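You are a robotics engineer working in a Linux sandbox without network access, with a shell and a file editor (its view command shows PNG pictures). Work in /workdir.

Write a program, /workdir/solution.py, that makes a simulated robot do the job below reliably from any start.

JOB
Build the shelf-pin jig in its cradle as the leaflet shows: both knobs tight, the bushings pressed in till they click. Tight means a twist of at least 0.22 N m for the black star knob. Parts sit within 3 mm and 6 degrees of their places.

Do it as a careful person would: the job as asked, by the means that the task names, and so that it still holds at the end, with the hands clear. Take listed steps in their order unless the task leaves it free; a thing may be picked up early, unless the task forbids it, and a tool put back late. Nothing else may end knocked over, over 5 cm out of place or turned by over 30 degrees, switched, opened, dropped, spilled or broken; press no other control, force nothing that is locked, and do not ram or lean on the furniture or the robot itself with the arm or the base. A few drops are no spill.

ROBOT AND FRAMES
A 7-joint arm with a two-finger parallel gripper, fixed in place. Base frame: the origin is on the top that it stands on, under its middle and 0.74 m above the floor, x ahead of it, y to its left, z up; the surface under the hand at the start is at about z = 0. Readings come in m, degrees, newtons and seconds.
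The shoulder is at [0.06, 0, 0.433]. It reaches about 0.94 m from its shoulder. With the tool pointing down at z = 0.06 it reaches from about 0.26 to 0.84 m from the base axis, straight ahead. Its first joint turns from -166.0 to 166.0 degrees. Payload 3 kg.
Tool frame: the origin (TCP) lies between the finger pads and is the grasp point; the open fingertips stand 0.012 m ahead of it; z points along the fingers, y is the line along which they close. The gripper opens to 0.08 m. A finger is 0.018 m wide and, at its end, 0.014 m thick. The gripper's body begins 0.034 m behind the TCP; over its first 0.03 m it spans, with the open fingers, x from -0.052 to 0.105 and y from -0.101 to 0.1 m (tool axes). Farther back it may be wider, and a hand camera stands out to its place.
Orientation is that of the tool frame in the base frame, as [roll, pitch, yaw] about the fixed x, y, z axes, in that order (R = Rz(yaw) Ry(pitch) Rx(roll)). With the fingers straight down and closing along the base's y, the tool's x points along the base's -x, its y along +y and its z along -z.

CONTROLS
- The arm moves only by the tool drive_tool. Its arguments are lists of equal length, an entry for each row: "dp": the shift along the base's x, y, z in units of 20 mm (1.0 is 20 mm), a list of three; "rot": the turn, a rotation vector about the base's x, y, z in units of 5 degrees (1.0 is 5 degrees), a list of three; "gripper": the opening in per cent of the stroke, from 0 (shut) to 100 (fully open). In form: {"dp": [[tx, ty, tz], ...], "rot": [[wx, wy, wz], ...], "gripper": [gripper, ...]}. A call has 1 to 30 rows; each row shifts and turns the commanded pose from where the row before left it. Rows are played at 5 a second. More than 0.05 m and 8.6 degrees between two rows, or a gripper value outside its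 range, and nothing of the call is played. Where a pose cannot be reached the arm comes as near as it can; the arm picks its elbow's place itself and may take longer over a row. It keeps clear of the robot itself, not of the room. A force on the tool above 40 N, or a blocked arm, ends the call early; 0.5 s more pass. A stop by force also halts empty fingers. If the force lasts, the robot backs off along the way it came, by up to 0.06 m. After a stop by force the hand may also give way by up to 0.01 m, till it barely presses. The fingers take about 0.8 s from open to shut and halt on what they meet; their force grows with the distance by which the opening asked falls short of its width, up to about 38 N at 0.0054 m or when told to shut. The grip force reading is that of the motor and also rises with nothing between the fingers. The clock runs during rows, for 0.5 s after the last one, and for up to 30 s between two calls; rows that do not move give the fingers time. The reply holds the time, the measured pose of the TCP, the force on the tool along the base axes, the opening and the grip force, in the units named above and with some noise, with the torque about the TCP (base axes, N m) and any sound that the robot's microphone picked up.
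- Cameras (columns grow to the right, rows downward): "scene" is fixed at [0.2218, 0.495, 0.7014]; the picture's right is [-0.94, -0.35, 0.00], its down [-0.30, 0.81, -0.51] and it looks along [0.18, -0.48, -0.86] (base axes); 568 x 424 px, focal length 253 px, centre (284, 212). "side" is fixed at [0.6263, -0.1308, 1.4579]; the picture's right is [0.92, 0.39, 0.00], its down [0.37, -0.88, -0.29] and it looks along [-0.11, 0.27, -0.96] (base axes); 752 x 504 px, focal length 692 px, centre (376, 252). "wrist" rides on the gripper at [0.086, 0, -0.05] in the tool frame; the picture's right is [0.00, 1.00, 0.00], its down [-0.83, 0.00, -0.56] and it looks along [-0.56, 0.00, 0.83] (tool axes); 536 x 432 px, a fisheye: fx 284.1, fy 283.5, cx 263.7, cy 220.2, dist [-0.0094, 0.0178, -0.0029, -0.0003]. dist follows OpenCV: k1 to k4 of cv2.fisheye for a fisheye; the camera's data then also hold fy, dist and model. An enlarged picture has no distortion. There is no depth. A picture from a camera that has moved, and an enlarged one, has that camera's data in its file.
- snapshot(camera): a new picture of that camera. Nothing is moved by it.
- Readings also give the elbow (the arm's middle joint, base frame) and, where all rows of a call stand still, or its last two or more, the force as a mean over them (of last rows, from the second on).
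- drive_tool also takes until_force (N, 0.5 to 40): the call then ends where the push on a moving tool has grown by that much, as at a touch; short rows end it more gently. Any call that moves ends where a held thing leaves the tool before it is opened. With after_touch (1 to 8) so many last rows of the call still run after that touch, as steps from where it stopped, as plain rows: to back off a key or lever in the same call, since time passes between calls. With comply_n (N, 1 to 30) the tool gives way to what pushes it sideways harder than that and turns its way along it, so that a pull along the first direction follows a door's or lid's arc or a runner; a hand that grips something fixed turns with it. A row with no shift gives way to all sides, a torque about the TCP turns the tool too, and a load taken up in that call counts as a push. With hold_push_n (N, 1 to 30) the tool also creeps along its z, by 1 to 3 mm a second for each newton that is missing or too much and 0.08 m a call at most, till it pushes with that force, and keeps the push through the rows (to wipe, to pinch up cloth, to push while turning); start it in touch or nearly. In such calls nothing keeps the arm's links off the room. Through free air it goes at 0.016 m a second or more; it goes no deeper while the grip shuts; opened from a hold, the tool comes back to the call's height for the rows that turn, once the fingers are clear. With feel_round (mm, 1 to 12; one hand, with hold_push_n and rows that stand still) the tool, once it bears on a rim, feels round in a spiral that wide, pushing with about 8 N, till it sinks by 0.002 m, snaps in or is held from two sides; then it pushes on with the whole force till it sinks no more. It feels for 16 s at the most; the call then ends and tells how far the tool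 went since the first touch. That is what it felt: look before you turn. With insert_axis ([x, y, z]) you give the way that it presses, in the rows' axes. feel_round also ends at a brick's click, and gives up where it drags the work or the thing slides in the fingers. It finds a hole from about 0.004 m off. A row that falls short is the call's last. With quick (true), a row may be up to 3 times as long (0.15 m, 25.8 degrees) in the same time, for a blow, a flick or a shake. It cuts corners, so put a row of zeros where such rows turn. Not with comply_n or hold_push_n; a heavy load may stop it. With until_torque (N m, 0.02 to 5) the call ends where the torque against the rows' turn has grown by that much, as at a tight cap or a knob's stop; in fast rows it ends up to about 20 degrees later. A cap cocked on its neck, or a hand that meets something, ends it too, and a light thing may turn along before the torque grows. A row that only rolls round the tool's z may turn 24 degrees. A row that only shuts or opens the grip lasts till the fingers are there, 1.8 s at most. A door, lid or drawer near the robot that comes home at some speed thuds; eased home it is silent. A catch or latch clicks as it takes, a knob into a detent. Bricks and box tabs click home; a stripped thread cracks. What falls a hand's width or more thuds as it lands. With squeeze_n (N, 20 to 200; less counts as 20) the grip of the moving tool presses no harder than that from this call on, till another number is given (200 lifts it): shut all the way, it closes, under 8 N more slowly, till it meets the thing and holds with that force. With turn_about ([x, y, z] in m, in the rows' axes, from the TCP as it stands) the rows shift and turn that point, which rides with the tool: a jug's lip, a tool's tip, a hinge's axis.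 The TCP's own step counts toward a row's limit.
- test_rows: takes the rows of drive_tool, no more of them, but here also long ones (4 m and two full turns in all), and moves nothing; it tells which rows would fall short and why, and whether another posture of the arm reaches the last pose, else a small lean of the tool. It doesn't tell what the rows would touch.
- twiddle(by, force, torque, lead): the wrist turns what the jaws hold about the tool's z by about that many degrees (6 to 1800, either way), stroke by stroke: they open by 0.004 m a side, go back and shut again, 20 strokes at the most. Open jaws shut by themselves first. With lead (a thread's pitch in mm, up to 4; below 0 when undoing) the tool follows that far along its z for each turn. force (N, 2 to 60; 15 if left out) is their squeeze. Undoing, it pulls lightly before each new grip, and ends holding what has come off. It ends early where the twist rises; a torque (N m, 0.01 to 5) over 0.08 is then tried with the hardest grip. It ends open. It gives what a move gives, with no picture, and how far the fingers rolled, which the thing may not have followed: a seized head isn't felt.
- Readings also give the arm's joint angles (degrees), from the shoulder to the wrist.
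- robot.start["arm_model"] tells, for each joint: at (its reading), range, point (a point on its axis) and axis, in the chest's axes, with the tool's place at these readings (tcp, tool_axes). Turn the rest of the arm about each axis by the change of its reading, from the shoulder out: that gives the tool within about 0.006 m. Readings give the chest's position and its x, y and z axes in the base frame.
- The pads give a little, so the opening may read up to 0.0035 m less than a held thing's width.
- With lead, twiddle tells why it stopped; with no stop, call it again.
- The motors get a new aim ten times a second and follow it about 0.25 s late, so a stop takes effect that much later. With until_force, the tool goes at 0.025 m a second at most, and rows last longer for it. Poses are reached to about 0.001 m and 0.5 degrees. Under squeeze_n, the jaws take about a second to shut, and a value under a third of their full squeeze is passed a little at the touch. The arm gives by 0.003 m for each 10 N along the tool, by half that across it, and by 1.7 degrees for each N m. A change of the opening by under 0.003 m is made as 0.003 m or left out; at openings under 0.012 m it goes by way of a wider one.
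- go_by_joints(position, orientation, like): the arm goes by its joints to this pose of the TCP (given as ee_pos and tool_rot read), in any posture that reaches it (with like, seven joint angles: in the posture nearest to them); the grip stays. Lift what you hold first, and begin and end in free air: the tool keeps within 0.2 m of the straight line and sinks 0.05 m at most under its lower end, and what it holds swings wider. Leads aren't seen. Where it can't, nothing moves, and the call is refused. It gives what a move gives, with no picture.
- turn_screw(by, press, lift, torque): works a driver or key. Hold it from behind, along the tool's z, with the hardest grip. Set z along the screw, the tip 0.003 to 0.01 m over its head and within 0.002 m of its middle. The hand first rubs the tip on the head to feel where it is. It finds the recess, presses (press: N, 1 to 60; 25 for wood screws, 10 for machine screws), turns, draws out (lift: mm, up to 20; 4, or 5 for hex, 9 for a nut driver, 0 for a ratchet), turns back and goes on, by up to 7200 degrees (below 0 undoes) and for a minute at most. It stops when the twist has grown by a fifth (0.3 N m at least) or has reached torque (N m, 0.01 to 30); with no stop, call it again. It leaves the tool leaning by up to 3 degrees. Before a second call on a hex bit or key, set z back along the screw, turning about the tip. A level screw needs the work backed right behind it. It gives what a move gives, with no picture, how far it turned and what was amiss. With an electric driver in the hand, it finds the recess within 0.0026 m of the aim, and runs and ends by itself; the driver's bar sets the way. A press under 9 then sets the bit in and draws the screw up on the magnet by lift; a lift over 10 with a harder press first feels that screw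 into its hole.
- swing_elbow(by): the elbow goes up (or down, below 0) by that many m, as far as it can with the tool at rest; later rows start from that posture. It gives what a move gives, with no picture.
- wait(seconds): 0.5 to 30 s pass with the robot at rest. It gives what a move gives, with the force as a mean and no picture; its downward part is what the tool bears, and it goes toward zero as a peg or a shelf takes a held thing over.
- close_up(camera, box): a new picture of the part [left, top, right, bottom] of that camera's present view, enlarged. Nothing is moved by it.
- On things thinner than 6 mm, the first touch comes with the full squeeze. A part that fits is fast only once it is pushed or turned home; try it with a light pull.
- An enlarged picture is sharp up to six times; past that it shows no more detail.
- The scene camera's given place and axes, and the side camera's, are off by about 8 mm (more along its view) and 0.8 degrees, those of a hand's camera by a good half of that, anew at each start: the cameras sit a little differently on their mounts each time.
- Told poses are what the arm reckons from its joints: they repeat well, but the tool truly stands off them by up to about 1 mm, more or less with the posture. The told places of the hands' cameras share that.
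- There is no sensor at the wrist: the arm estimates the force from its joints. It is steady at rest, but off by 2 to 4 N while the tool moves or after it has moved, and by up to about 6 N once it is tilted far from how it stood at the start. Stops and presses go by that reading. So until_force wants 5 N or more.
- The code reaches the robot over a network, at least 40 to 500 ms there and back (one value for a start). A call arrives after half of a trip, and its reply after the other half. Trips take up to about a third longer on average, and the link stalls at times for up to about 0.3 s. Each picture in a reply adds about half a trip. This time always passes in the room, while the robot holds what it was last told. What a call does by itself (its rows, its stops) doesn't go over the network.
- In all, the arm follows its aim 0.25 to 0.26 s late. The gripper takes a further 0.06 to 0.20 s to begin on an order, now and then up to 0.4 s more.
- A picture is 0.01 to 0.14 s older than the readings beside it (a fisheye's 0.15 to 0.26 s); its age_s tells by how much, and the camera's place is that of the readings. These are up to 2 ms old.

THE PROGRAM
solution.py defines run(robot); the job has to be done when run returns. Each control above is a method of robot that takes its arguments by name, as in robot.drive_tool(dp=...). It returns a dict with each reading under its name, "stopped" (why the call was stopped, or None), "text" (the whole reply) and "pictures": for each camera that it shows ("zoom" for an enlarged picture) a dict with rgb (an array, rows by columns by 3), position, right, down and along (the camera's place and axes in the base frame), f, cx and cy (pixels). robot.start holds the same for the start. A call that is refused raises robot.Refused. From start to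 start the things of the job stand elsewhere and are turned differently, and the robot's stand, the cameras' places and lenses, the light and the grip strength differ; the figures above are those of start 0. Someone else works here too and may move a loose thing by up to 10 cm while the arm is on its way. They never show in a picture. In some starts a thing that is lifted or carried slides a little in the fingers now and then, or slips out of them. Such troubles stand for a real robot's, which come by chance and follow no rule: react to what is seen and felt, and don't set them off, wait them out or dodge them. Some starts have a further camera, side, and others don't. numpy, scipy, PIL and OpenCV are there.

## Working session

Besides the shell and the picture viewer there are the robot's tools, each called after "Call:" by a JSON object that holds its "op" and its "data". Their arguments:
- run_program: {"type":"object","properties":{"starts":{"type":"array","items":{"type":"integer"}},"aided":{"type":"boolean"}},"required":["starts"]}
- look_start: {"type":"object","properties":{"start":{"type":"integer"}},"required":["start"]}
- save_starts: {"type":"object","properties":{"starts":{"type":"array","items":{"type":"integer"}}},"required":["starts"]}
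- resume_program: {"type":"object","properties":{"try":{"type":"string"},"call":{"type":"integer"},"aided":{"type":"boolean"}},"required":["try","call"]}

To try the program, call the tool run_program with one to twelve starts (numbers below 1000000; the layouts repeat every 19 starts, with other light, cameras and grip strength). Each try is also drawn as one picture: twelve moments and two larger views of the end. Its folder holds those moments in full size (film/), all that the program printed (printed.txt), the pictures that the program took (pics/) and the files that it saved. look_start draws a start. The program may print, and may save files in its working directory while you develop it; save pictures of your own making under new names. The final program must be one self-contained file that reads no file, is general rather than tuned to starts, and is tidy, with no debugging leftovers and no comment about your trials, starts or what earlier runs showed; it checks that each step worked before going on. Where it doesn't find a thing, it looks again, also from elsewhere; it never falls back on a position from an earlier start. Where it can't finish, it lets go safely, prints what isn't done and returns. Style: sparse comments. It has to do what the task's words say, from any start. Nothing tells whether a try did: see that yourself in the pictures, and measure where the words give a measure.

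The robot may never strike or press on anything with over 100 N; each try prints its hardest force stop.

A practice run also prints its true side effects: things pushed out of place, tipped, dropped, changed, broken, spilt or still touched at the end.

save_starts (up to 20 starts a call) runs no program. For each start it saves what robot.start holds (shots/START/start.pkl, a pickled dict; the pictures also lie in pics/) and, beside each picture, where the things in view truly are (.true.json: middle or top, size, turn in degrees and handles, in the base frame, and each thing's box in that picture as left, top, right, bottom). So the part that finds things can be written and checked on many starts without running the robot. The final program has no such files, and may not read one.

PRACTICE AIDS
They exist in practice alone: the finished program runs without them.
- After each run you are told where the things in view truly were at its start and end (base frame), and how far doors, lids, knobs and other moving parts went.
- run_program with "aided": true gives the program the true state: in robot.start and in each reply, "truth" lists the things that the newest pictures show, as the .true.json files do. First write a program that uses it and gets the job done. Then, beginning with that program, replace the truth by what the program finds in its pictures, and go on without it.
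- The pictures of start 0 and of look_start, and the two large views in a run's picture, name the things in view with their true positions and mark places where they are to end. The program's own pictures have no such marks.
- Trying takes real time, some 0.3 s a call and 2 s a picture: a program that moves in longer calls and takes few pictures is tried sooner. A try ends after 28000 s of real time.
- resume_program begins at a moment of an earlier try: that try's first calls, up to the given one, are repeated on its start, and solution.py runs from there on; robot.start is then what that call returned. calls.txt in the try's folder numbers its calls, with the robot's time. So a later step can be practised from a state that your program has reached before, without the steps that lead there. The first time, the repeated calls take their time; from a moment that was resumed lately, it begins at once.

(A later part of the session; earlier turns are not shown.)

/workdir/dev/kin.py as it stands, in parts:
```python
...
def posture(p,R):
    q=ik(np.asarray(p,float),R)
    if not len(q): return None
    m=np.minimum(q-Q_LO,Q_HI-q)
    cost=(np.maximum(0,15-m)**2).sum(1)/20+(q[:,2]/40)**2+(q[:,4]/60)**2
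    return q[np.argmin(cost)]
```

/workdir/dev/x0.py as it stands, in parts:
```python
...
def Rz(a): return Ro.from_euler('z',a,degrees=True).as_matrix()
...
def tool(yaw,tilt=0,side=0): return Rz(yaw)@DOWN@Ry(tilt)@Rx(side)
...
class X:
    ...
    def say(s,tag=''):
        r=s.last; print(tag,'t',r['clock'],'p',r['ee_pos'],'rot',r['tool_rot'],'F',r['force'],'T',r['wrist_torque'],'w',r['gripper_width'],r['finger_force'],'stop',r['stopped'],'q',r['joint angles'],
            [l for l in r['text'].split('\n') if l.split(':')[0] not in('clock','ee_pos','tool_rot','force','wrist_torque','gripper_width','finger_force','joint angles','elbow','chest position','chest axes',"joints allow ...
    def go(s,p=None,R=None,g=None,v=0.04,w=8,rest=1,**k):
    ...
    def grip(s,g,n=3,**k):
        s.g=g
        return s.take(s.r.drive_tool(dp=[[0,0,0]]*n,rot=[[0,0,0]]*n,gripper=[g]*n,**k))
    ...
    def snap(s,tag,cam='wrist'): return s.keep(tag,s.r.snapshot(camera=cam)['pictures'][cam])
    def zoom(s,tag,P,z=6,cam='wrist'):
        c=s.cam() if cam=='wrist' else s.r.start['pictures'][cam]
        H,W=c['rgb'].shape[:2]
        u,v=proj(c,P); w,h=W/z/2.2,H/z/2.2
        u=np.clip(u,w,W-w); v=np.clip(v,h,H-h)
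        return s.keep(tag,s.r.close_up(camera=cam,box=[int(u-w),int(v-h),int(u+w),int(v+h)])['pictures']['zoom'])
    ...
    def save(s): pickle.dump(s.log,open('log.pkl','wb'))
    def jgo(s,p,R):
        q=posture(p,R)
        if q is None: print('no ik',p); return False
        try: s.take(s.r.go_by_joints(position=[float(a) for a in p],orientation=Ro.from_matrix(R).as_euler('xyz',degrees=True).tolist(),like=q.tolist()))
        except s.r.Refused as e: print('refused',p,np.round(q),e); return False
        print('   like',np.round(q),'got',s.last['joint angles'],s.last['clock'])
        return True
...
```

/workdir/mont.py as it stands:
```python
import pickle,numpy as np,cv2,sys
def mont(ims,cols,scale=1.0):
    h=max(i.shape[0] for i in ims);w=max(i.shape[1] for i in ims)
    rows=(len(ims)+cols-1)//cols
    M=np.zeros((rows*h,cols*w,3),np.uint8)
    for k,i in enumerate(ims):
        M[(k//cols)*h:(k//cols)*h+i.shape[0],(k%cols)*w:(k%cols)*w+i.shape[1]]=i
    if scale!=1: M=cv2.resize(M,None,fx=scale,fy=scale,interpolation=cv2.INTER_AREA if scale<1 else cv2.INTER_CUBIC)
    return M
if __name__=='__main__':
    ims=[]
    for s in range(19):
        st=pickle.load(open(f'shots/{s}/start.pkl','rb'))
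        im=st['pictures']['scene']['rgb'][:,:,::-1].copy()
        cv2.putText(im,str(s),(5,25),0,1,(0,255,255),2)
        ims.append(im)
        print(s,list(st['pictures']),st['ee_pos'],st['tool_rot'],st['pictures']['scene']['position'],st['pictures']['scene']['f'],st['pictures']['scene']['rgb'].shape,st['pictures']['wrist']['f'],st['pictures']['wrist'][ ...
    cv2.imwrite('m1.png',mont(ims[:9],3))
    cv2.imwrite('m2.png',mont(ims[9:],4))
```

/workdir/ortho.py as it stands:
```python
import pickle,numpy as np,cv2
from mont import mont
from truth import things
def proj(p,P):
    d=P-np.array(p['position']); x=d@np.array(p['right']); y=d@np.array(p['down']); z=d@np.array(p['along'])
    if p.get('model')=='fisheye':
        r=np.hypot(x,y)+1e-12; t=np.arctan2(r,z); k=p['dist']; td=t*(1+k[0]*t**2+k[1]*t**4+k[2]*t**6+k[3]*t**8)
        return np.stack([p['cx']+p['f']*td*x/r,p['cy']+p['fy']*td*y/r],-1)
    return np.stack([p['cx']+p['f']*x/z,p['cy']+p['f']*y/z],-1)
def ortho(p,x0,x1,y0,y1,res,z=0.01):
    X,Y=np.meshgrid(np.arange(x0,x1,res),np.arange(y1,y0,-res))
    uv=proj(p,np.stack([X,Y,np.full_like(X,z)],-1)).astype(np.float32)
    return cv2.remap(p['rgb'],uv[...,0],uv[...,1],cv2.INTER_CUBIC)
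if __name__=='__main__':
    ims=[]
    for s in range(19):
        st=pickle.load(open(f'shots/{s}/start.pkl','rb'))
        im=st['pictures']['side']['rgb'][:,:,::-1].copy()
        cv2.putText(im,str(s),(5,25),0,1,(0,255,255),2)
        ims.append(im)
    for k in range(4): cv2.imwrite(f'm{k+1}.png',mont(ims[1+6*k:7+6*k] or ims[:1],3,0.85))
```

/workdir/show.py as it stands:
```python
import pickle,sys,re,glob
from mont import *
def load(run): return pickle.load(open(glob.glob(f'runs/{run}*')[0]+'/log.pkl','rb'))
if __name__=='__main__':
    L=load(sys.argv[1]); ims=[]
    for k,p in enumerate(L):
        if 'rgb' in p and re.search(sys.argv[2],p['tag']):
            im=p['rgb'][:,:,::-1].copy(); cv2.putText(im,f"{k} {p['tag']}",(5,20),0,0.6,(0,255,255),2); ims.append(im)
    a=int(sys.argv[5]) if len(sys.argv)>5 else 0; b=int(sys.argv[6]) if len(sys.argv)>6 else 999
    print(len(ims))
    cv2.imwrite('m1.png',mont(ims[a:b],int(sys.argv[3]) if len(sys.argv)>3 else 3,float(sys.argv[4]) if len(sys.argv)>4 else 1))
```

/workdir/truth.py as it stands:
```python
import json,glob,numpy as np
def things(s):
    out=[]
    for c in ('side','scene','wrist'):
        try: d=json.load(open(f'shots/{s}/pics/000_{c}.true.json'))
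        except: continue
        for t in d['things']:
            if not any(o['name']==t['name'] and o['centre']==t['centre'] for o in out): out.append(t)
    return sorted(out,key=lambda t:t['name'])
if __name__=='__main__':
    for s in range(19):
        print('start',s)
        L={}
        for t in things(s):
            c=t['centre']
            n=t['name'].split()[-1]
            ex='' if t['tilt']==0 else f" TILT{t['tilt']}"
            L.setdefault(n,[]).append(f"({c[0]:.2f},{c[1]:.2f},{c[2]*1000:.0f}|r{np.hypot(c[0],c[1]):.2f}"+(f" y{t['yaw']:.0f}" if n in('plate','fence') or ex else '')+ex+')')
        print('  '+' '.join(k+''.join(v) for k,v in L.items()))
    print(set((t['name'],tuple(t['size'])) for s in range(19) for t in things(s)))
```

View /workdir/m2.png

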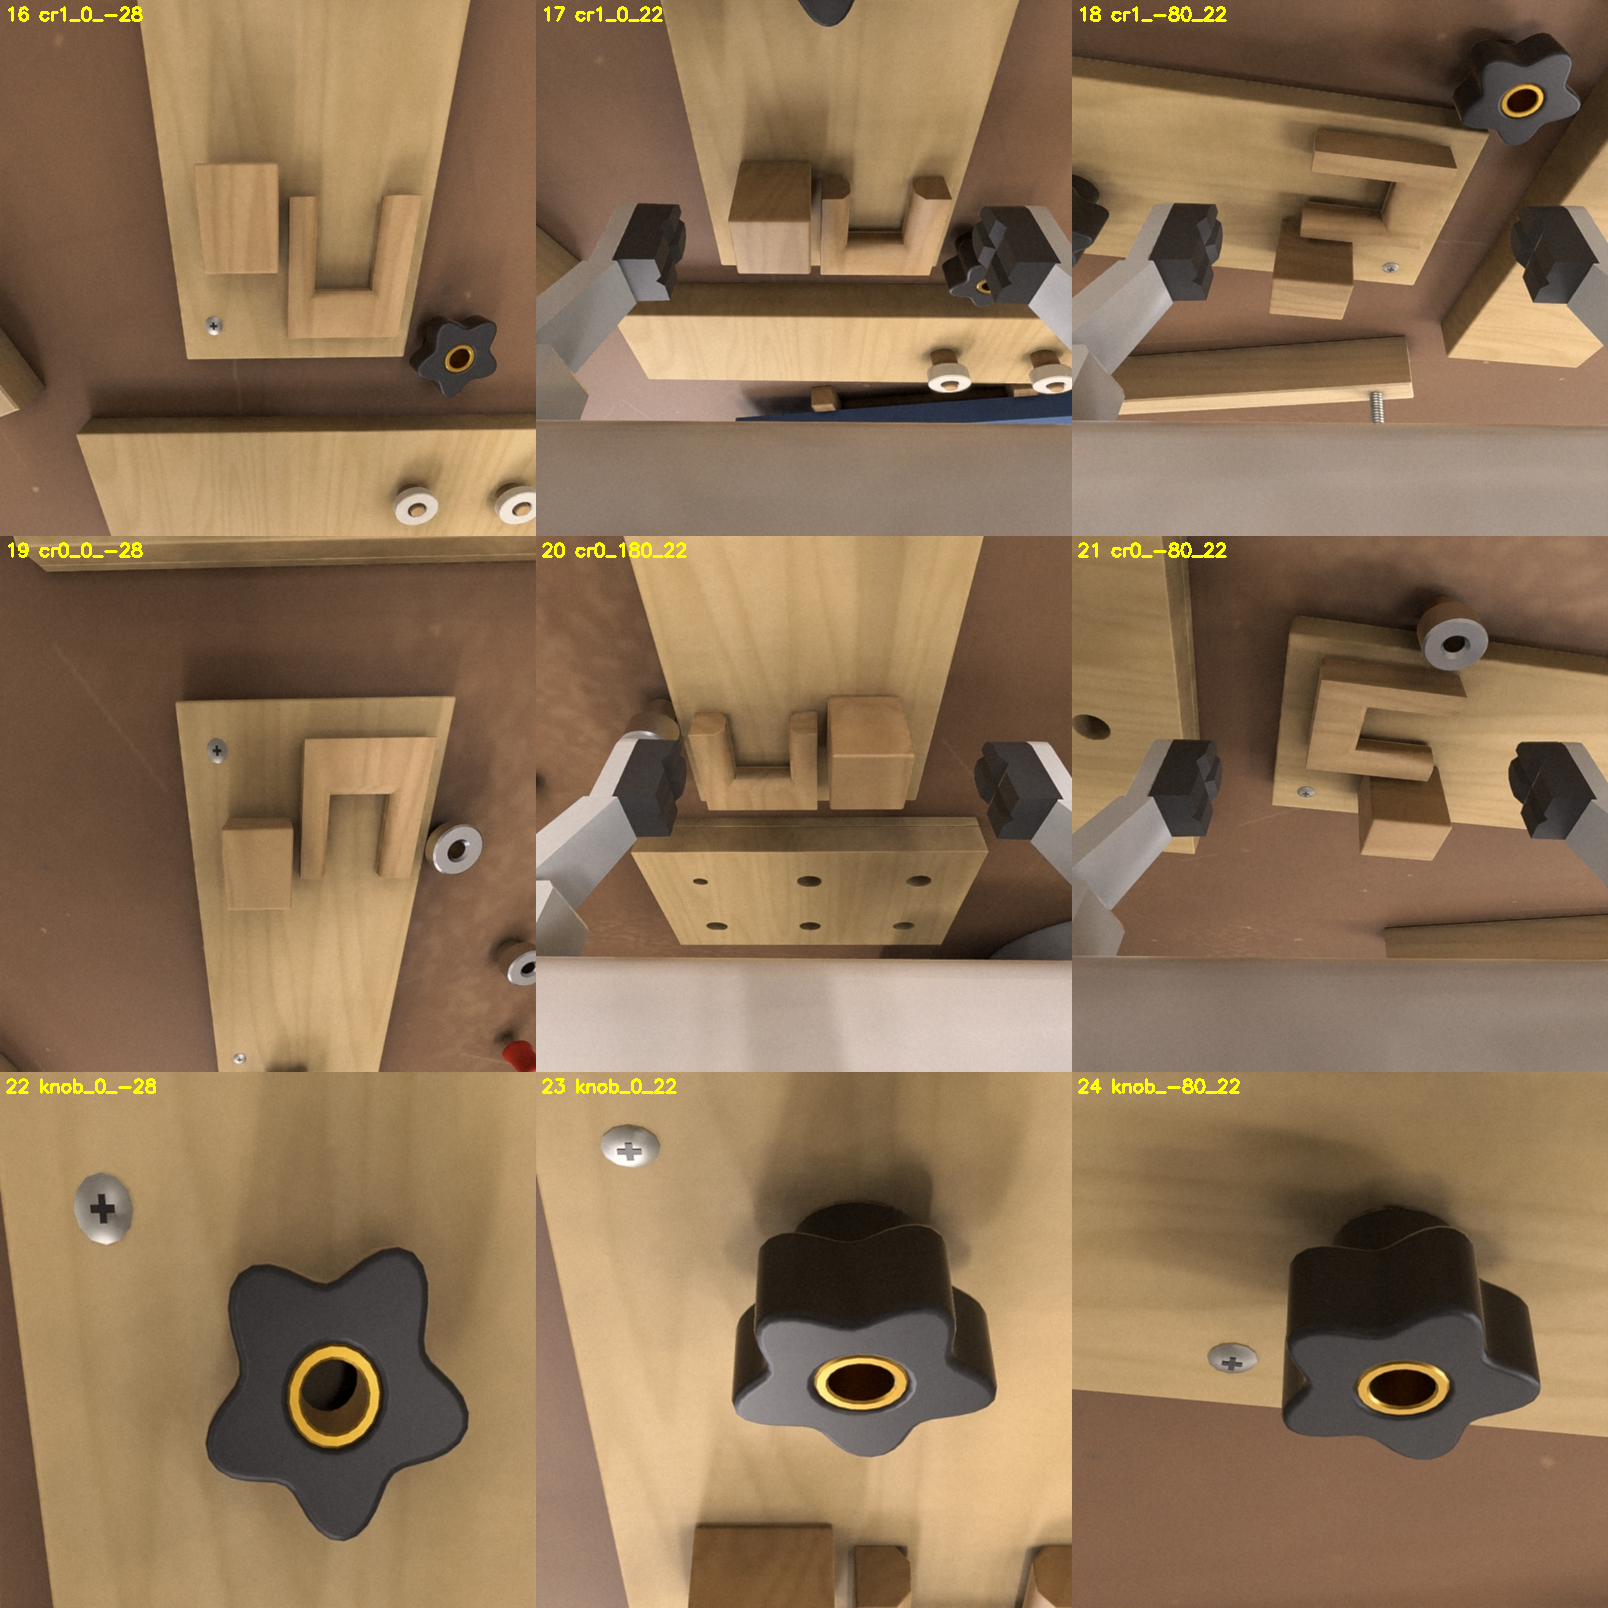

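View /workdir/m3.png

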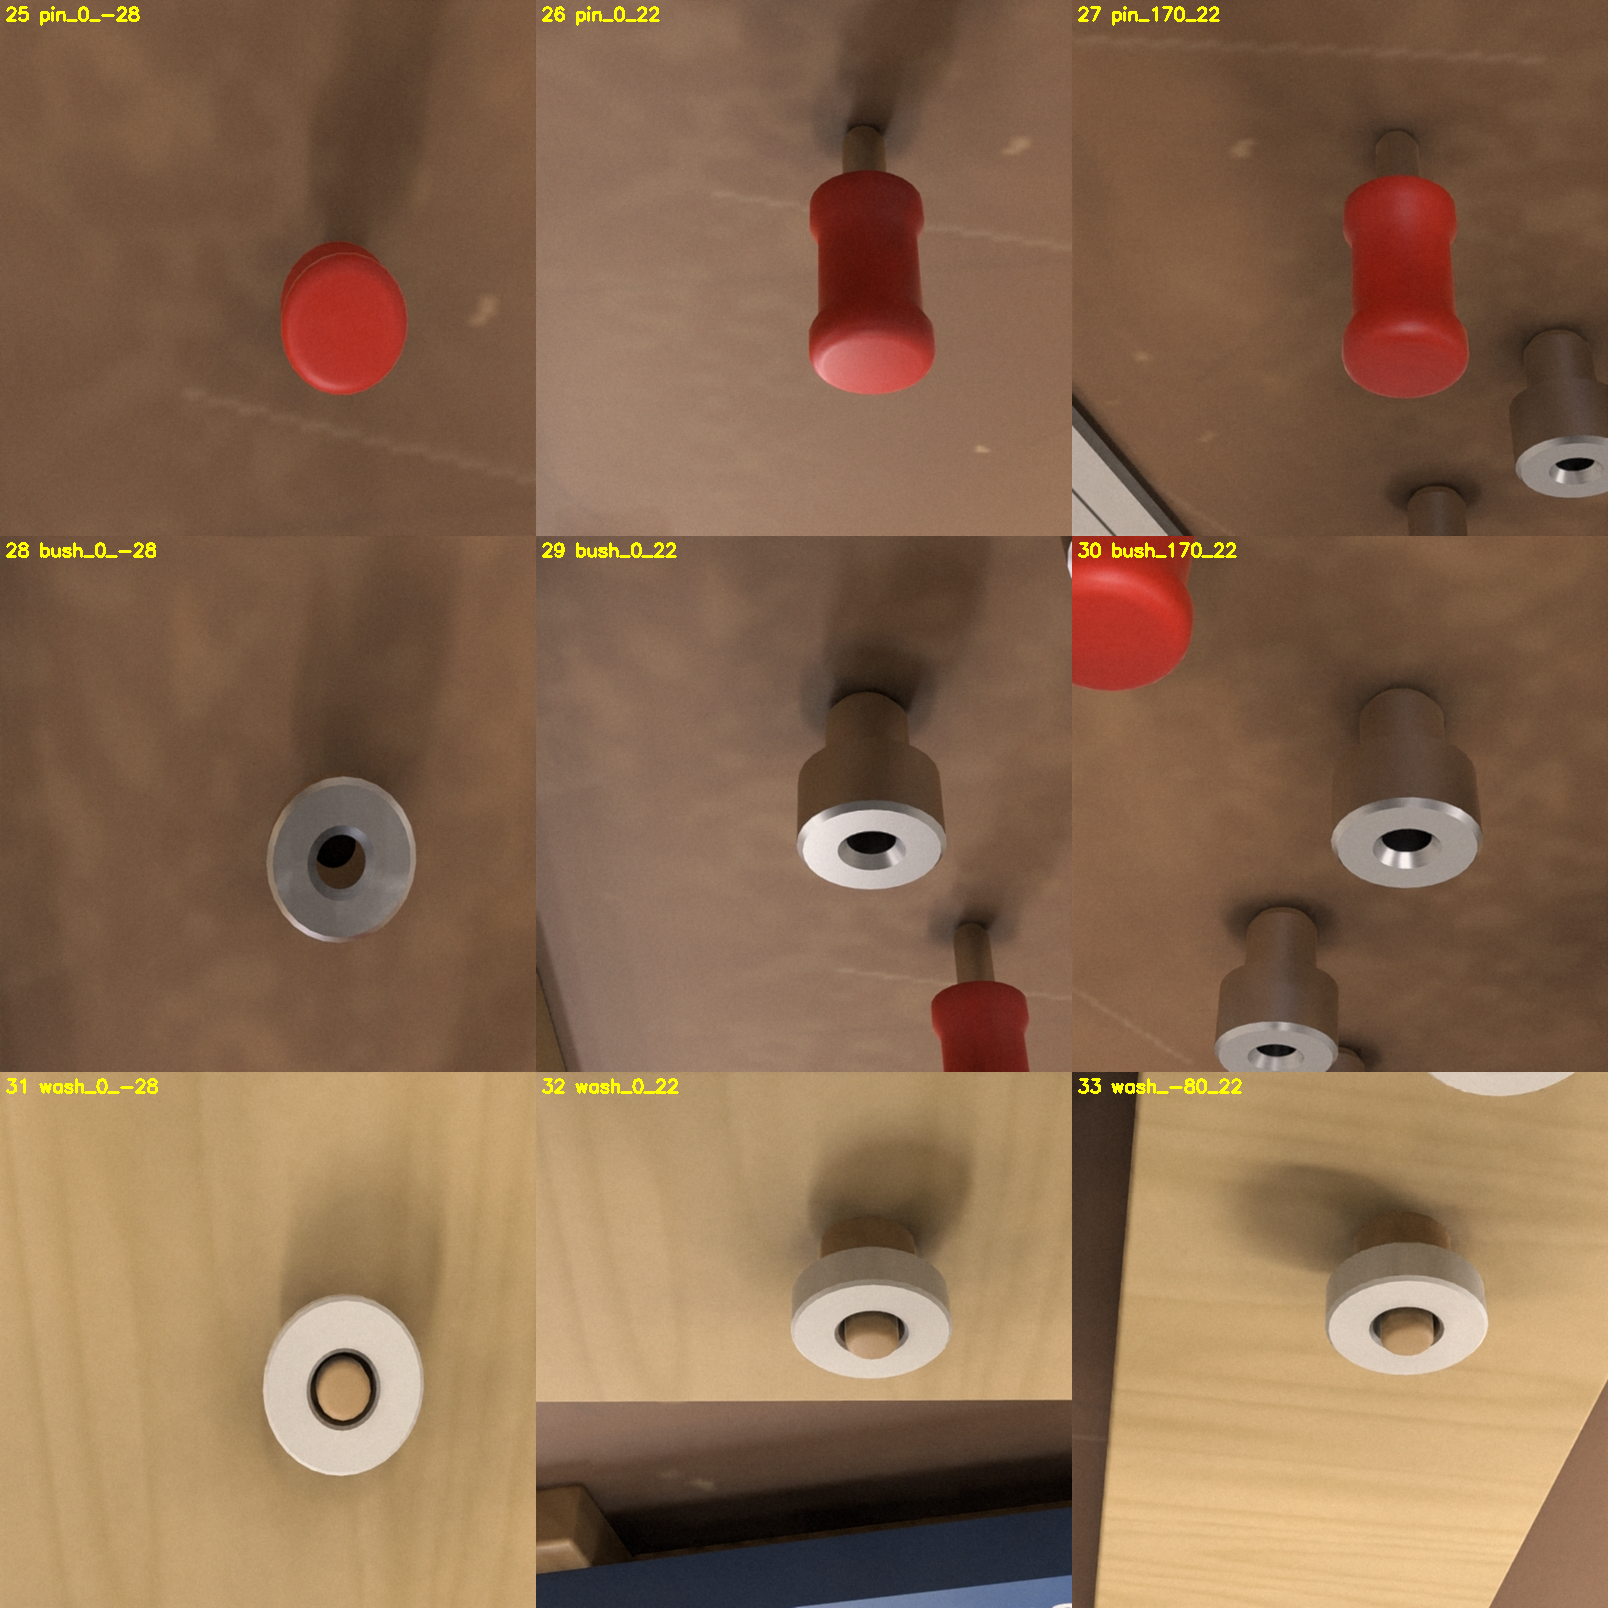

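View /workdir/m1.png

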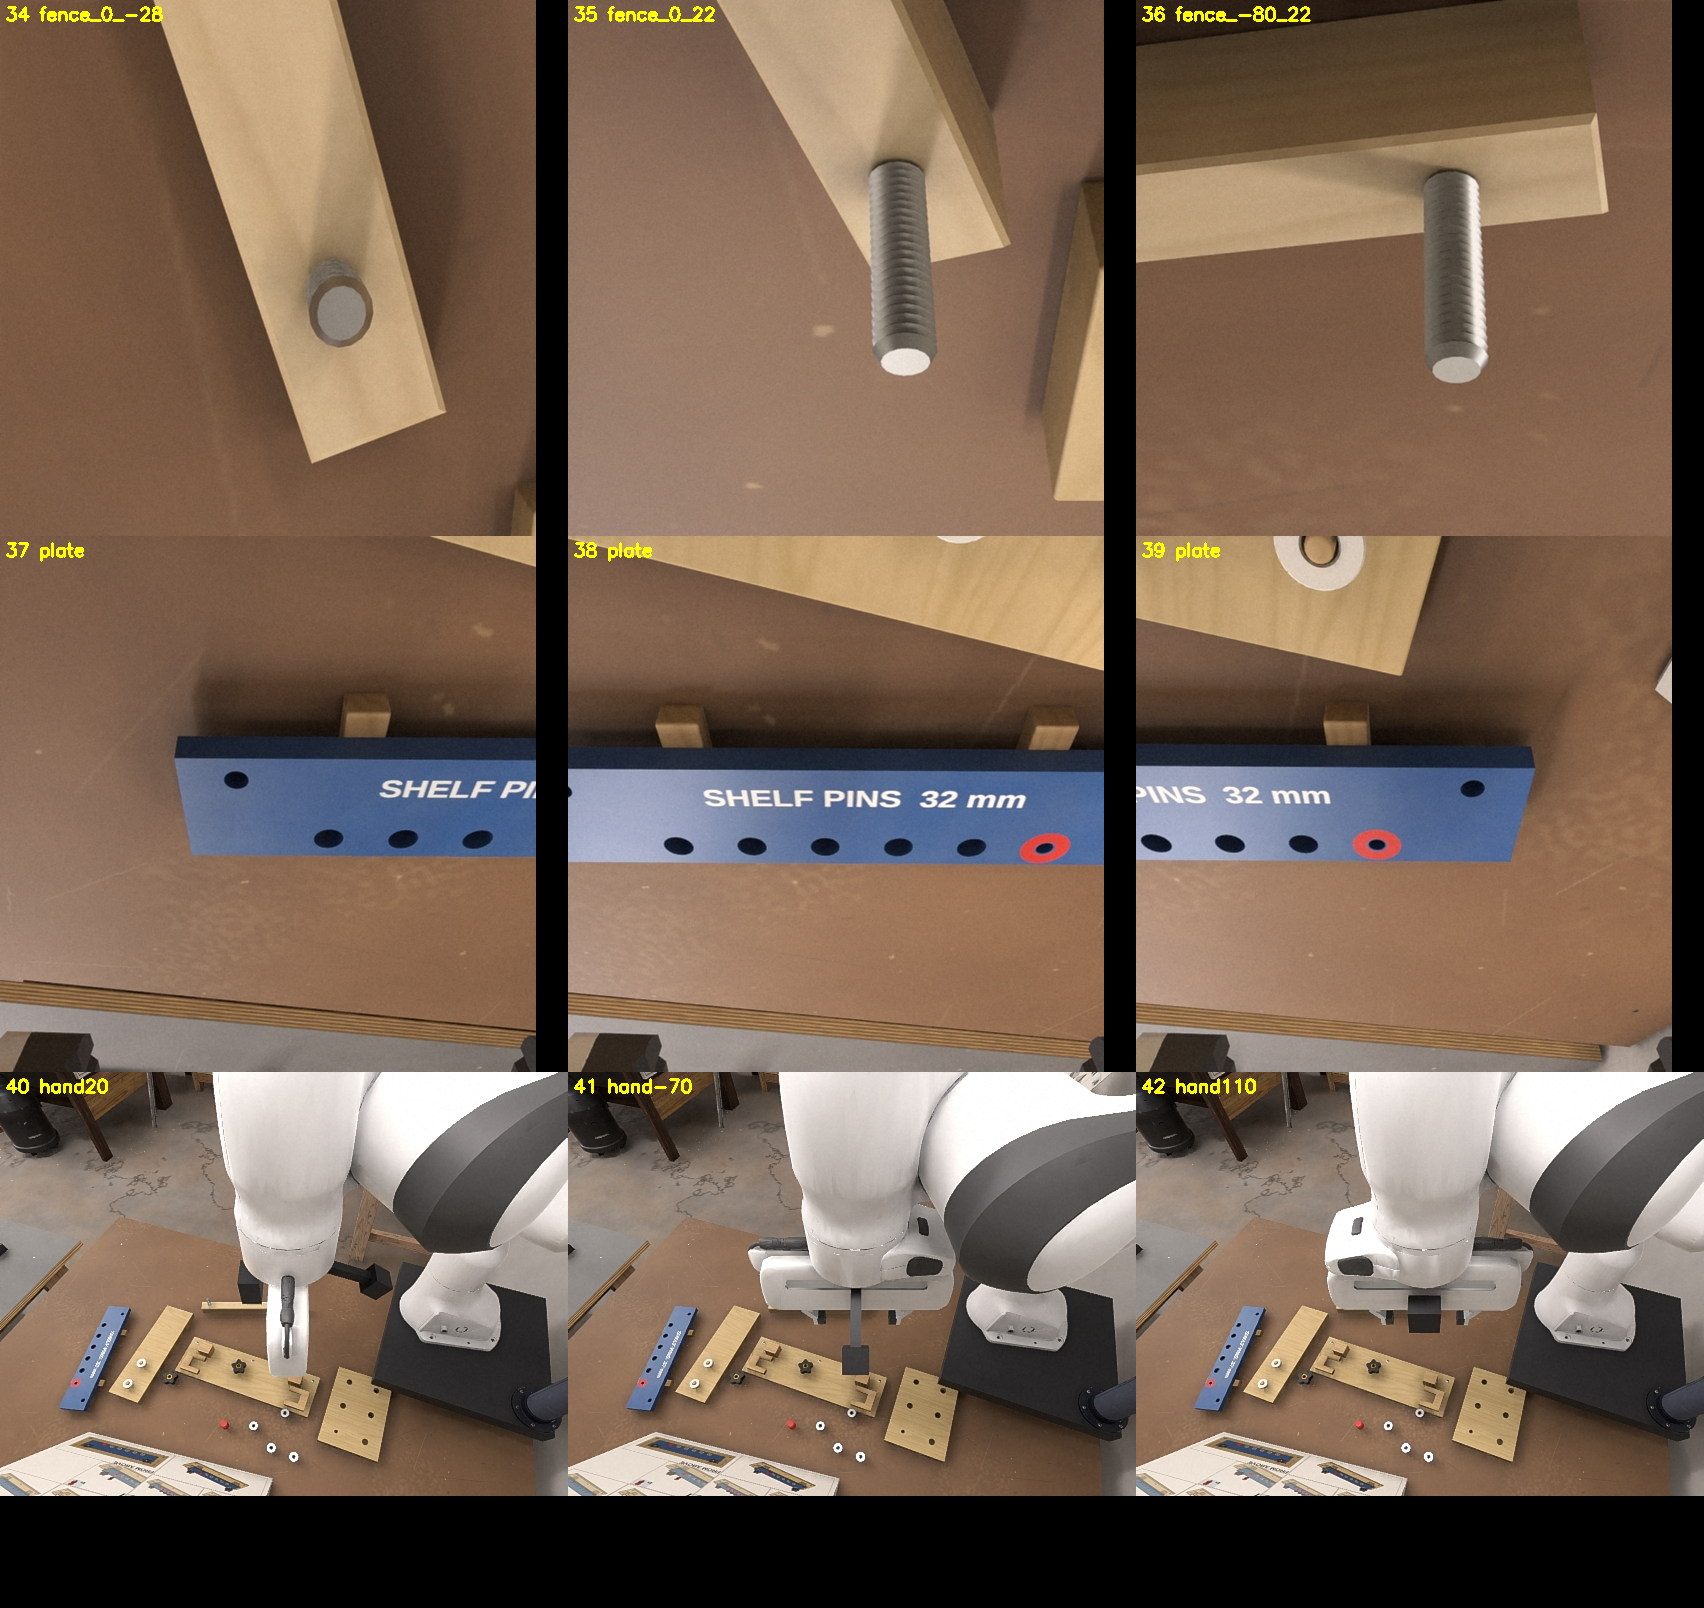

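```bash
cd /workdir; cat > dev/ba.py <<'E'
import sys; sys.path[:0]=['.','dev']
import numpy as np,cv2,pickle
from scipy.spatial.transform import Rotation as Ro
from scipy.optimize import least_squares
from show import load
from ortho import proj
def corr(p,d):
    C=np.stack([p['right'],p['down'],p['along']],1); U,_,V=np.linalg.svd(C); C=U@V
    q=dict(p); q['position']=np.array(p['position'])+C@d[:3]; q['right'],q['down'],q['along']=(C@Ro.from_rotvec(d[3:]).as_matrix()).T; return q
def ray(p,uv):
    uv=np.asarray(uv,float)
    if p.get('model')=='fisheye':
        x=(uv[...,0]-p['cx'])/p['f']; y=(uv[...,1]-p['cy'])/p['fy']; td=np.hypot(x,y)+1e-12; t=td.copy(); k=p['dist']
        for _ in range(8): t=td/(1+k[0]*t**2+k[1]*t**4+k[2]*t**6+k[3]*t**8)
        d=np.stack([np.sin(t)*x/td,np.sin(t)*y/td,np.cos(t)],-1)
    else:
        d=np.stack([(uv[...,0]-p['cx'])/p['f'],(uv[...,1]-p['cy'])/p['f'],np.ones(uv.shape[:-1])],-1); d/=np.linalg.norm(d,axis=-1,keepdims=True)
    return d@np.stack([p['right'],p['down'],p['along']])
def tri(ps,uvs):
    A=0;b=0
    for p,uv in zip(ps,uvs):
        d=ray(p,uv); M=np.eye(3)-np.outer(d,d); A=A+M; b=b+M@p['position']
    P=np.linalg.solve(A,b); return P,[np.round(proj(p,P)-uv,1) for p,uv in zip(ps,uvs)]
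if __name__=='__main__':
  L=load('006')
  for pat,res in(('calz',0.0004),('cal',0.0008)):
    V=[p for p in L if p['tag'].startswith(pat) and (pat=='calz' or p['tag'][3]!='z')]
    X,Y=np.meshgrid(np.arange(0.15,0.75,res),np.arange(0.45,0.0,-res)); G=np.stack([X,Y,X*0+0.012],-1)
    O=[]
    for p in V:
        uv=proj(p,G).astype(np.float32); g=cv2.remap(cv2.cvtColor(p['rgb'],cv2.COLOR_RGB2GRAY),uv[...,0],uv[...,1],cv2.INTER_CUBIC)
        k,d=cv2.SIFT_create(contrastThreshold=0.008).detectAndCompute(g,cv2.erode((g>0).astype(np.uint8),np.ones((15,15))))
        xy=np.array([a.pt for a in k]); P=np.c_[0.15+xy[:,0]*res,0.45-xy[:,1]*res,np.full(len(xy),0.012)]
        O.append((P,d,proj(p,P)))
    M=[]
    for i in range(len(V)):
        for j in range(i):
            for m,n in cv2.BFMatcher().knnMatch(O[i][1],O[j][1],k=2):
                if m.distance<0.7*n.distance and np.linalg.norm(O[i][0][m.queryIdx]-O[j][0][m.trainIdx])<0.025: M.append((i,j,*O[i][2][m.queryIdx],*O[j][2][m.trainIdx]))
    M=np.array(M); print(len(M))
    def f(d,full=False):
        Q=[corr(p,d[:6]) for p in V]; r=np.zeros(len(M)); Z=np.zeros((len(M),3))
        for i in range(len(V)):
            for j in range(i):
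                s=(M[:,0]==i)&(M[:,1]==j)
                if not s.any(): continue
                a=ray(Q[i],M[s,2:4]+d[6:8]);b=ray(Q[j],M[s,4:6]+d[6:8]);n=np.cross(a,b);nn=np.linalg.norm(n,axis=1); t=Q[j]['position']-Q[i]['position']
                r[s]=n@t/nn*1000; Z[s]=Q[i]['position']+a*((np.cross(t,b)*n).sum(1)/nn**2)[:,None]
        return (r,Z) if full else np.r_[r,d[6:]*1000]
    s=least_squares(f,np.zeros(8),loss='cauchy',f_scale=0.2,x_scale=[1e-3]*6+[1,1])
    r,Z=f(s.x,True); print(pat,np.round(s.x[:3]*1000,2),np.round(np.degrees(s.x[3:6]),3),np.median(abs(r)))
    h,e=np.histogram(Z[abs(r)<0.3,2]*1000,np.arange(-3,22,1)); print(dict(zip(e.astype(int).tolist(),h.tolist())))
    if pat=='calz': np.save('he0.npy',s.x[:6])
E
python3 dev/ba.py
```

```text
926
calz [-8.49  1.28 -1.07] [ 0.454 -0.052 -0.419] 0.5421901877194184
{-3: 1, -2: 0, -1: 14, 0: 69, 1: 29, 2: 10, 3: 3, 4: 1, 5: 1, 6: 0, 7: 2, 8: 3, 9: 0, 10: 5, 11: 4, 12: 38, 13: 27, 14: 7, 15: 9, 16: 4, 17: 1, 18: 3, 19: 1, 20: 5}
649
cal [-8.43  1.25 -0.06] [ 0.407 -0.    -0.391] 0.8385367943558881
{-3: 0, -2: 1, -1: 2, 0: 12, 1: 10, 2: 2, 3: 4, 4: 1, 5: 0, 6: 3, 7: 0, 8: 0, 9: 0, 10: 7, 11: 6, 12: 12, 13: 7, 14: 5, 15: 1, 16: 1, 17: 12, 18: 9, 19: 9, 20: 5}
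```

```bash
cd /workdir; cat > dev/m1.py <<'E'
from ba import *
np.set_printoptions(suppress=True,precision=4,linewidth=200)
L=load('006'); d=np.load('he0.npy'); Q=[corr(p,d) for p in L]
def T(name,*a):
    ids=[k[0] for k in a]; uv=[np.array(k[1:],float) for k in a]
    P,r=tri([Q[i] for i in ids],uv); print(name,P*1000,[x.tolist() for x in r]); return P
o=lambda i,u,v:(i,u-536*((i-16)%3),v-536*((i-16)//3))
T('screwR',o(16,214,326),o(18,1391,268))
T('screwL',o(19,217,750),o(21,1306,792))
T('screwM',o(22,103,1209),o(23,630,1150),o(24,1232,1361),o(19,239,1058))
T('cornerRF',o(16,187,358),o(17,722,264),o(18,1413,285))
T('cornerLF',o(19,176,702),o(21,1273,805))
T('cornerLB',o(19,455,696),o(21,1290,630))
T('cornerRB',o(16,403,356),o(18,1487,133))
T('blk in front',o(16,195,164),o(17,728,218),o(18,1270,314))
T('blk out front',o(16,201,273),o(17,737,273),o(18,1343,319))
T('blk in back',o(16,277,164),o(17,810,219),o(18,1273,279))
T('blk out back',o(16,278,273),o(17,811,273),o(18,1353,285))
T('U out front',o(16,289,337),o(17,821,274),o(18,1419,246))
T('U out back',o(16,404,337),o(17,934,274),o(18,1456,167))
T('U in back',o(16,420,195),o(17,951,197),o(18,1313,150))
T('U in front',o(16,289,197),o(17,821,198),o(18,1301,236))
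T('knob top',o(22,334,1396),o(23,862,1382),o(24,1403,1388))
o2=lambda i,u,v:(i,u-536*((i-25)%3),v-536*((i-25)//3))
T('pin top',o2(25,344,325),o2(26,872,364),o2(27,1406,368))
T('bush top',o2(28,340,861),o2(29,871,849),o2(30,1407,847))
T('wash top',o2(31,343,1388),o2(32,871,1331),o2(33,1407,1328))
o3=lambda i,u,v:(i,u-568*((i-34)%3),v-536*((i-34)//3))
T('stud top',o3(34,341,313),o3(35,905,362),o3(36,1456,369))
T('fence c',o3(34,446,412),o3(36,1596,113))
T('fence c2',o3(34,311,463),o3(36,1609,211))
T('hole1',o3(37,328,838),o3(38,679,846))
T('hole3',o3(37,477,839),o3(38,825,847),o3(39,1156,843))
T('hole5',o3(38,971,847),o3(39,1303,843))
T('hole6',o3(38,1044,848),o3(39,1377,844))
def onz(i,u,v,z):
    r=ray(Q[i],np.array([u,v],float)); return (Q[i]['position']+r*(z-Q[i]['position'][2])/r[2])*1000
for n,a in(('sh0',o3(37,236,780)),('sh1',o3(39,1472,789)),('c',o3(37,175,757)),('c',o3(37,192,855)),('c',o3(39,1535,768)),('c',o3(39,1511,861)),('h1',o3(37,328,838)),('h6',o3(39,1377,844))): print(n,onz(*a,0.0245))
E
cd /workdir; python3 dev/m1.py
```

```text
screwR [581.4774 236.367   11.8151] [[-0.3, -1.4], [1.2, 0.2]]
screwL [271.24   231.476   11.5318] [[-0.1, -1.0], [0.7, 0.0]]
screwM [426.2246 233.8478  11.9318] [[-0.4, -6.9], [-1.0, -3.1], [3.3, -1.8], [-0.1, 1.3]]
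cornerRF [595.9683 222.9429  10.7435] [[0.3, -1.2], [-0.9, 0.8], [0.8, -0.4]]
cornerLF [257.3657 217.87    11.1949] [[-0.1, -0.4], [0.2, -0.0]]
cornerLB [255.0112 316.8352   9.807 ] [[0.3, -1.3], [1.1, 0.1]]
cornerRB [594.0907 321.5026  10.9582] [[-0.4, -2.2], [3.1, 0.5]]
blk in front [528.9379 237.831   36.5418] [[-1.1, -1.5], [-0.3, 2.4], [0.1, -2.1]]
blk out front [558.4435 237.4274  36.3629] [[1.3, -0.7], [-1.5, 0.1], [0.7, 0.1]]
blk in back [528.4662 262.9853  36.6251] [[0.4, -3.1], [-1.2, 1.8], [1.4, -1.6]]
blk out back [557.6946 263.7598  36.5864] [[0.4, -2.7], [-1.0, 0.7], [2.0, -0.3]]
U out front [583.5181 268.773   21.4713] [[-0.2, -1.4], [0.1, -0.5], [1.7, 0.8]]
U out back [582.0152 315.6796  22.7623] [[-1.2, -3.8], [-0.0, 2.1], [3.4, -1.3]]
U in back [534.9986 312.7056  21.4164] [[0.7, -3.3], [-0.7, 0.7], [2.3, -0.6]]
U in front [536.3085 267.2782  21.5395] [[-0.2, -1.4], [-0.3, 0.8], [0.6, -0.7]]
knob top [446.3987 264.9494  32.9846] [[0.4, -5.0], [-1.2, 0.6], [4.2, -0.1]]
pin top [418.0521 398.1478  34.6965] [[-0.0, -2.3], [-0.6, 2.4], [-0.9, -2.0]]
bush top [358.7734 377.8121  20.6467] [[1.4, -3.7], [0.3, 3.9], [1.2, -3.6]]
wash top [669.402  338.4435  30.9442] [[0.2, -4.0], [-0.9, 0.7], [3.3, -0.2]]
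stud top [598.5892 127.6825  52.0319] [[-0.7, -6.8], [-0.6, 1.5], [5.5, -0.6]]
fence c [615.2707 145.5568  24.7873] [[-0.7, -5.3], [5.7, 0.9]]
fence c2 [622.9882 124.9387  24.4859] [[-0.8, -4.5], [4.6, 0.8]]
hole1 [829.8538 279.6897  22.8278] [[0.0, 0.6], [-0.0, -0.6]]
hole3 [813.7612 341.5974  22.853 ] [[-0.2, 0.8], [0.3, -0.5], [-0.2, -0.4]]
hole5 [797.6023 403.4597  22.5105] [[0.0, -0.1], [-0.0, 0.1]]
hole6 [789.8672 434.7566  22.4467] [[0.0, -0.1], [-0.0, 0.1]]
sh0 [804.0631 233.8214  24.5   ]
sh1 [744.7306 461.6903  24.5   ]
c [798.5419 210.4444  24.5   ]
c [854.6211 224.9291  24.5   ]
c [728.4577 479.9262  24.5   ]
c [783.3999 494.9108  24.5   ]
h1 [827.517  278.7215  24.5   ]
h6 [787.2393 434.2387  24.5   ]
```

```bash
cd /workdir; cat dev/kin.py dev/x0.py > dev/lib0.py; python3 - <<'E'
import sys; sys.path.insert(0,'dev')
from lib0 import *
np.set_printoptions(suppress=True,precision=0,linewidth=200)
for yaw in(104.6,-75.4):
  for side in(-20,-15,-10,-5,0,5,10,15,20):
    R=tool(yaw,0,side); q=posture([0.7916,0.3525,0.022],R)
    if q is not None: print(yaw,side,q,R[:,2]*100)
# near zone
for P in([0.18,0.05],[0.18,0.11],[0.22,-0.1],[0.08,-0.2],[0.24,-0.05],[0.0,0.26],[0.07,0.25],[0.27,0.02]):
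  az=np.degrees(np.arctan2(P[1],P[0]-0.06))
  for yaw,t in((0,0),(0,15),(0,30),(180,0),(180,-15),(180,-30),(90,0)):
    R=tool(az+yaw,t); q=posture([*P,0.02],R); print(P,yaw,t,q) if q is not None and t==0 or q is not None and P[0]==0.18 else 0
E
```

```text
104.6 15 [ 27.  87.  -2.  41.  -2.  38. -76.] [ 25.   7. -97.]
104.6 20 [ 28.  83.  -3.  50.  -4.  27. -74.] [ 33.   9. -94.]
-75.4 -20 [ 29.  83.  -6.  51.   1.  27. 104.] [ 33.   9. -94.]
-75.4 -15 [ 27.  87.  -2.  41.  -2.  38. 104.] [ 25.   7. -97.]
[0.18, 0.05] 0 0 [  84.   48.  -21.  163.  151.   33. -108.]
[0.18, 0.05] 0 15 [ 67.  45. -13. 159. 121.  21. -90.]
[0.18, 0.05] 0 30 [ 47.  42.  -3. 161.  69.  14. -50.]
[0.18, 0.05] 180 0 [ -38.   48.   21.  163. -151.   33.  -72.]
[0.18, 0.05] 180 -15 [ -22.   45.   13.  159. -121.   21.  -90.]
[0.18, 0.05] 180 -30 [  -2.   42.    3.  161.  -69.   14. -130.]
[0.18, 0.05] 90 0 [ -38.   48.   21.  163. -151.   33.   18.]
[0.18, 0.11] 0 0 [  99.   46.  -22.  160.  145.   28. -108.]
[0.18, 0.11] 0 15 [ 83.  43. -13. 157. 111.  17. -84.]
[0.18, 0.11] 0 30 [ 59.  39.  -2. 161.  45.  12. -32.]
[0.18, 0.11] 180 0 [ -14.   46.   22.  160. -145.   28.  -72.]
[0.18, 0.11] 180 -15 [   2.   43.   13.  157. -111.   17.  -96.]
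[0.18, 0.11] 180 -30 [  26.   39.    2.  161.  -45.   12. -148.]
[0.18, 0.11] 90 0 [ -14.   46.   22.  160. -145.   28.   18.]
[0.22, -0.1] 0 0 [ -97.   49.   28.  159. -137.   32.   96.]
[0.22, -0.1] 180 0 [ -97.   49.   28.  159. -137.   32.  -84.]
[0.22, -0.1] 90 0 [  33.   49.  -28.  159.  137.   32. -186.]
[0.08, -0.2] 0 0 [-22.  48. -28. 157. 135.  30. -96.]
[0.08, -0.2] 180 0 [-147.   48.   28.  157. -135.   30.  -84.]
[0.08, -0.2] 90 0 [ -22.   48.  -28.  157.  135.   30. -186.]
[0.24, -0.05] 0 0 [ 50.  49. -28. 159. 137.  32. -96.]
[0.24, -0.05] 180 0 [ 50.  49. -28. 159. 137.  32.  84.]
[0.24, -0.05] 90 0 [  50.   49.  -28.  159.  137.   32. -186.]
[0.0, 0.26] 0 0 [103.  43.   0. 163.   0. -26.   0.]
[0.0, 0.26] 180 0 [ 103.   43.    0.  163.    0.  -26. -180.]
[0.0, 0.26] 90 0 [103.  43.   0. 163.   0. -26. -90.]
[0.07, 0.25] 0 0 [138.  45. -25. 151. 126.  22. -96.]
[0.07, 0.25] 180 0 [138.  45. -25. 151. 126.  22.  84.]
[0.07, 0.25] 90 0 [ 138.   45.  -25.  151.  126.   22. -186.]
[0.27, 0.02] 0 0 [ 66.  48. -28. 156. 133.  28. -96.]
[0.27, 0.02] 180 0 [ -55.   48.   28.  156. -133.   28.  -84.]
[0.27, 0.02] 90 0 [  66.   48.  -28.  156.  133.   28. -186.]
```

```bash
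cd /workdir; cat >> dev/x0.py <<'E'
    def fine(s,p,R=None):
        R=s.R if R is None else R
        for _ in range(3):
            s.go(p,R,rest=2,v=0.02)
            e=np.linalg.norm(s.p-p)
            if e<0.00025: break
        print('   fine',np.round((s.p-p)*1000,2),np.round(Ro.from_matrix(s.R@R.T).as_rotvec(degrees=True),2),_)
    def over(s,p,R,h=0.12):
        if s.p[2]<h: s.go([s.p[0],s.p[1],h],v=0.025)
        return s.jgo([p[0],p[1],h],R)
    def pick(s,p,R,g,**k):
        s.over(p,R); s.go(np.array(p)+[0,0,0.03],R,g=g); s.fine(np.array(p)+[0,0,0.03],R); s.go(p,R,v=0.015,rest=2); s.say('at')
        s.grip(0,1,**k); s.say('gripped'); s.go(s.p+[0,0,0.03],v=0.01); s.say('lifted')
    def brief(s,tag):
        r=s.last; print(tag,r['clock'],np.round(s.p*1000,1),'F',r['force'],'T',r['wrist_torque'],r['gripper_width'],r['finger_force'],r['stopped'],[l for l in r['text'].split('\n') if l.split(':')[0] not in('clock','ee_pos','tool_rot','force','wrist_torque','gripper_width','finger_force','joint angles','elbow','chest position','chest axes',"joints allow a turn about the tool's z of")])
X.say=X.brief
C0=np.array([0.4256,0.2697,0]); CY=0.9
def cr(x,y,z): return C0+Rz(CY)@np.array([x,y,z])/1000
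E
cat > dev/e1.py <<'E'
def run(robot):
    x=X(robot)
    x.pick([0.4464,0.265,0.028],tool(0),70); x.zoom('knobheld',x.p+[0,0,-0.01],3)
    x.over([0.33,0.15],tool(0)); x.go([0.33,0.15,0.022]); x.go([0.33,0.15,0.008],v=0.004,until_force=6); x.say('put'); x.grip(70,1); x.say('open')
    x.pick([0.4879,0.0864,0.018],tool(20.4),55); x.snap('fenceheld')
    x.over(cr(0,20,0),tool(CY)); x.fine(cr(0,21.5,48),tool(CY)); x.snap('fenceover')
    for z in(42,39,36,33,30,28): x.go(cr(0,21.5,z),tool(CY),v=0.003,until_force=10); x.say(f'fence {z}')
    x.grip(55,1); x.say('open'); x.go(x.p+[0,0,0.12]); x.snap('fencein')
    R=tool(104.6,0,16); P=np.array([0.7916,0.3525,0.021])
    x.go(g=100); x.jgo(P-R[:,2]*0.08+[0,0,0.03],R); x.go(P-R[:,2]*0.04,R); x.fine(P-R[:,2]*0.04,R); x.say('pre'); x.go(P,R,v=0.01,rest=2); x.say('at'); x.snap('plate_at')
    x.grip(0,1); x.say('gripped'); x.snap('plate_grip'); x.go(x.p+[0,0,0.03],v=0.01); x.say('lifted'); x.snap('plate_up'); x.go(x.p+[-0.1,0,0.08]); x.snap('plate_up2')
    x.over([0.5,0.05],tool(0),0.14); x.snap('plate_up3'); x.zoom('plate_z',x.p+x.R@[0.04,0,0],1.5)
    x.save()
E
cat dev/kin.py dev/x0.py dev/e1.py > solution.py
```

```text
(no output)
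```

Call:
{"op": "run_program", "data": {"starts": [0], "aided": true}}

```text
start 0: the program ran to its end; ended at 81 s after 57 calls; force stops 0; side effects: pin jig plate is still touched; picture: runs/007_start0/film.png
truly, at the start (base frame, m): studded maple fence middle [0.487, 0.087, 0.027], turned 20.0 degrees; blue guide plate middle [0.792, 0.352, 0.018], turned 105.0 degrees; red index pin middle [0.418, 0.398, 0.018], turned 23.0 degrees; white nylon washer middle [0.669, 0.338, 0.029], turned 1.0 degrees; white nylon washer middle [0.668, 0.393, 0.029], turned 1.0 degrees; steel drill bushing middle [0.305, 0.406, 0.011], turned 129.0 degrees; steel drill bushing middle [0.105, 0.466, 0.011], turned 149.0 degrees; steel drill bushing middle [0.358, 0.378, 0.011], turned 142.0 degrees; steel drill bushing middle [0.255, 0.406, 0.011], turned 55.0 degrees; steel drill bushing middle [0.304, 0.328, 0.011], turned -171.0 degrees; black star knob middle [0.591, 0.342, 0.011], turned -143.0 degrees; black star knob middle [0.446, 0.266, 0.023], turned 78.0 degrees
truly, at the end (base frame, m): studded maple fence middle [0.426, 0.287, 0.039], turned 1.0 degrees; blue guide plate middle [0.499, 0.05, 0.132], turned 0.0 degrees; red index pin middle [0.418, 0.398, 0.018], turned 23.0 degrees; white nylon washer middle [0.669, 0.338, 0.029], turned 1.0 degrees; white nylon washer middle [0.668, 0.393, 0.029], turned 1.0 degrees; steel drill bushing middle [0.305, 0.406, 0.011], turned 129.0 degrees; steel drill bushing middle [0.105, 0.466, 0.011], turned 149.0 degrees; steel drill bushing middle [0.358, 0.378, 0.011], turned 142.0 degrees; steel drill bushing middle [0.255, 0.406, 0.011], turned 55.0 degrees; steel drill bushing middle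 [0.304, 0.328, 0.011], turned -171.0 degrees; black star knob middle [0.591, 0.342, 0.011], turned -143.0 degrees; black star knob middle [0.33, 0.151, 0.011], turned 78.0 degrees; knob holder middle [0.67, 0.293, 0.017], turned 1.0 degrees; bushing holder middle [0.155, 0.266, 0.009], turned 1.0 degrees; plate rest middle [0.792, 0.352, 0.006], turned 15.0 degrees
13, -0.66, 0.19] 0.022 37.6 None []
STOP stopped in row 3: the force on the tool changed by as much as was asked; the commanded pose now lies on the row's line, as far along as the tool got
fence 33 50.7 [425.7 290.1  38.1] F [-1.7, 0.5, -0.8] T [-0.16, -0.16, 0.02] 0.022 38.0 stopped in row 3: the force on the tool changed by as much as was asked; the commanded pose now lies on the row's line, as far along as the tool got ["stopped in row 3: the force on the tool changed by as much as was asked; the commanded pose now lies on the row's line, as far along as the tool got"]
STOP stopped in row 2: the force on the tool changed by as much as was asked; the commanded pose now lies on the row's line, as far along as the tool got
fence 30 52.0 [425.5 290.   37.9] F [-2.4, 1.5, -1.2] T [-0.26, -0.24, 0.01] 0.022 37.5 stopped in row 2: the force on the tool changed by as much as was asked; the commanded pose now lies on the row's line, as far along as the tool got ["stopped in row 2: the force on the tool changed by as much as was asked; the commanded pose now lies on the row's line, as far along as the tool got"]
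STOP stopped in row 3: the force on the tool changed by as much as was asked; the commanded pose now lies on the row's line, as far along as the tool got
fence 28 53.4 [425.7 289.7  37.5] F [-1.9, 1.0, -0.2] T [-0.22, -0.18, 0.04] 0.022 38.6 stopped in row 3: the force on the tool changed by as much as was asked; the commanded pose now lies on the row's line, as far along as the tool got ["stopped in row 3: the force on the tool changed by as much as was asked; the commanded pose now lies on the row's line, as far along as the tool got"]
open 54.5 [425.4 290.6  37.4] F [-1.8, 2.1, -0.2] T [-0.29, -0.25, 0.06] 0.0441 0.1 None ['mean force: [-1.84, 1.74, -0.26]']
   like [ 29.  61.  -3.  73.  -1.  30. -76.] got [26.9, 61.4, -0.9, 72.7, -4.6, 30.4, -74.5] 61.6
   fine [ 0.27 -0.12  0.75] [0.1  0.03 0.  ] 2
pre 67.1 [781.2 349.6  60.2] F [-1.9, 0.8, -0.7] T [-0.1, -0.27, -0.05] 0.08 0.1 None ['mean force: [-1.92, 0.88, -0.71]']
at 69.3 [791.5 352.7  26. ] F [-6.8, -2.1, 9.6] T [-0.66, 0.8, 0.26] 0.08 0.4 None ['mean force: [-7.42, -2.43, 10.04]']
gripped 71.5 [792.3 353.1  24.2] F [-1.8, -1.3, 4.9] T [-0.24, 0.16, 0.12] 0.0583 37.6 None ['mean force: [-2.7, -0.82, 5.73]']
lifted 73.5 [791.1 352.6  51. ] F [-0.8, 0.4, -3.3] T [-0.1, -0.18, 0.08] 0.0583 37.1 None []
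   like [  7.  20.  -0. 147.   1.  13.   6.] got [6.9, 20.1, -0.4, 146.5, 0.7, 13.6, 5.9] 80.0
```

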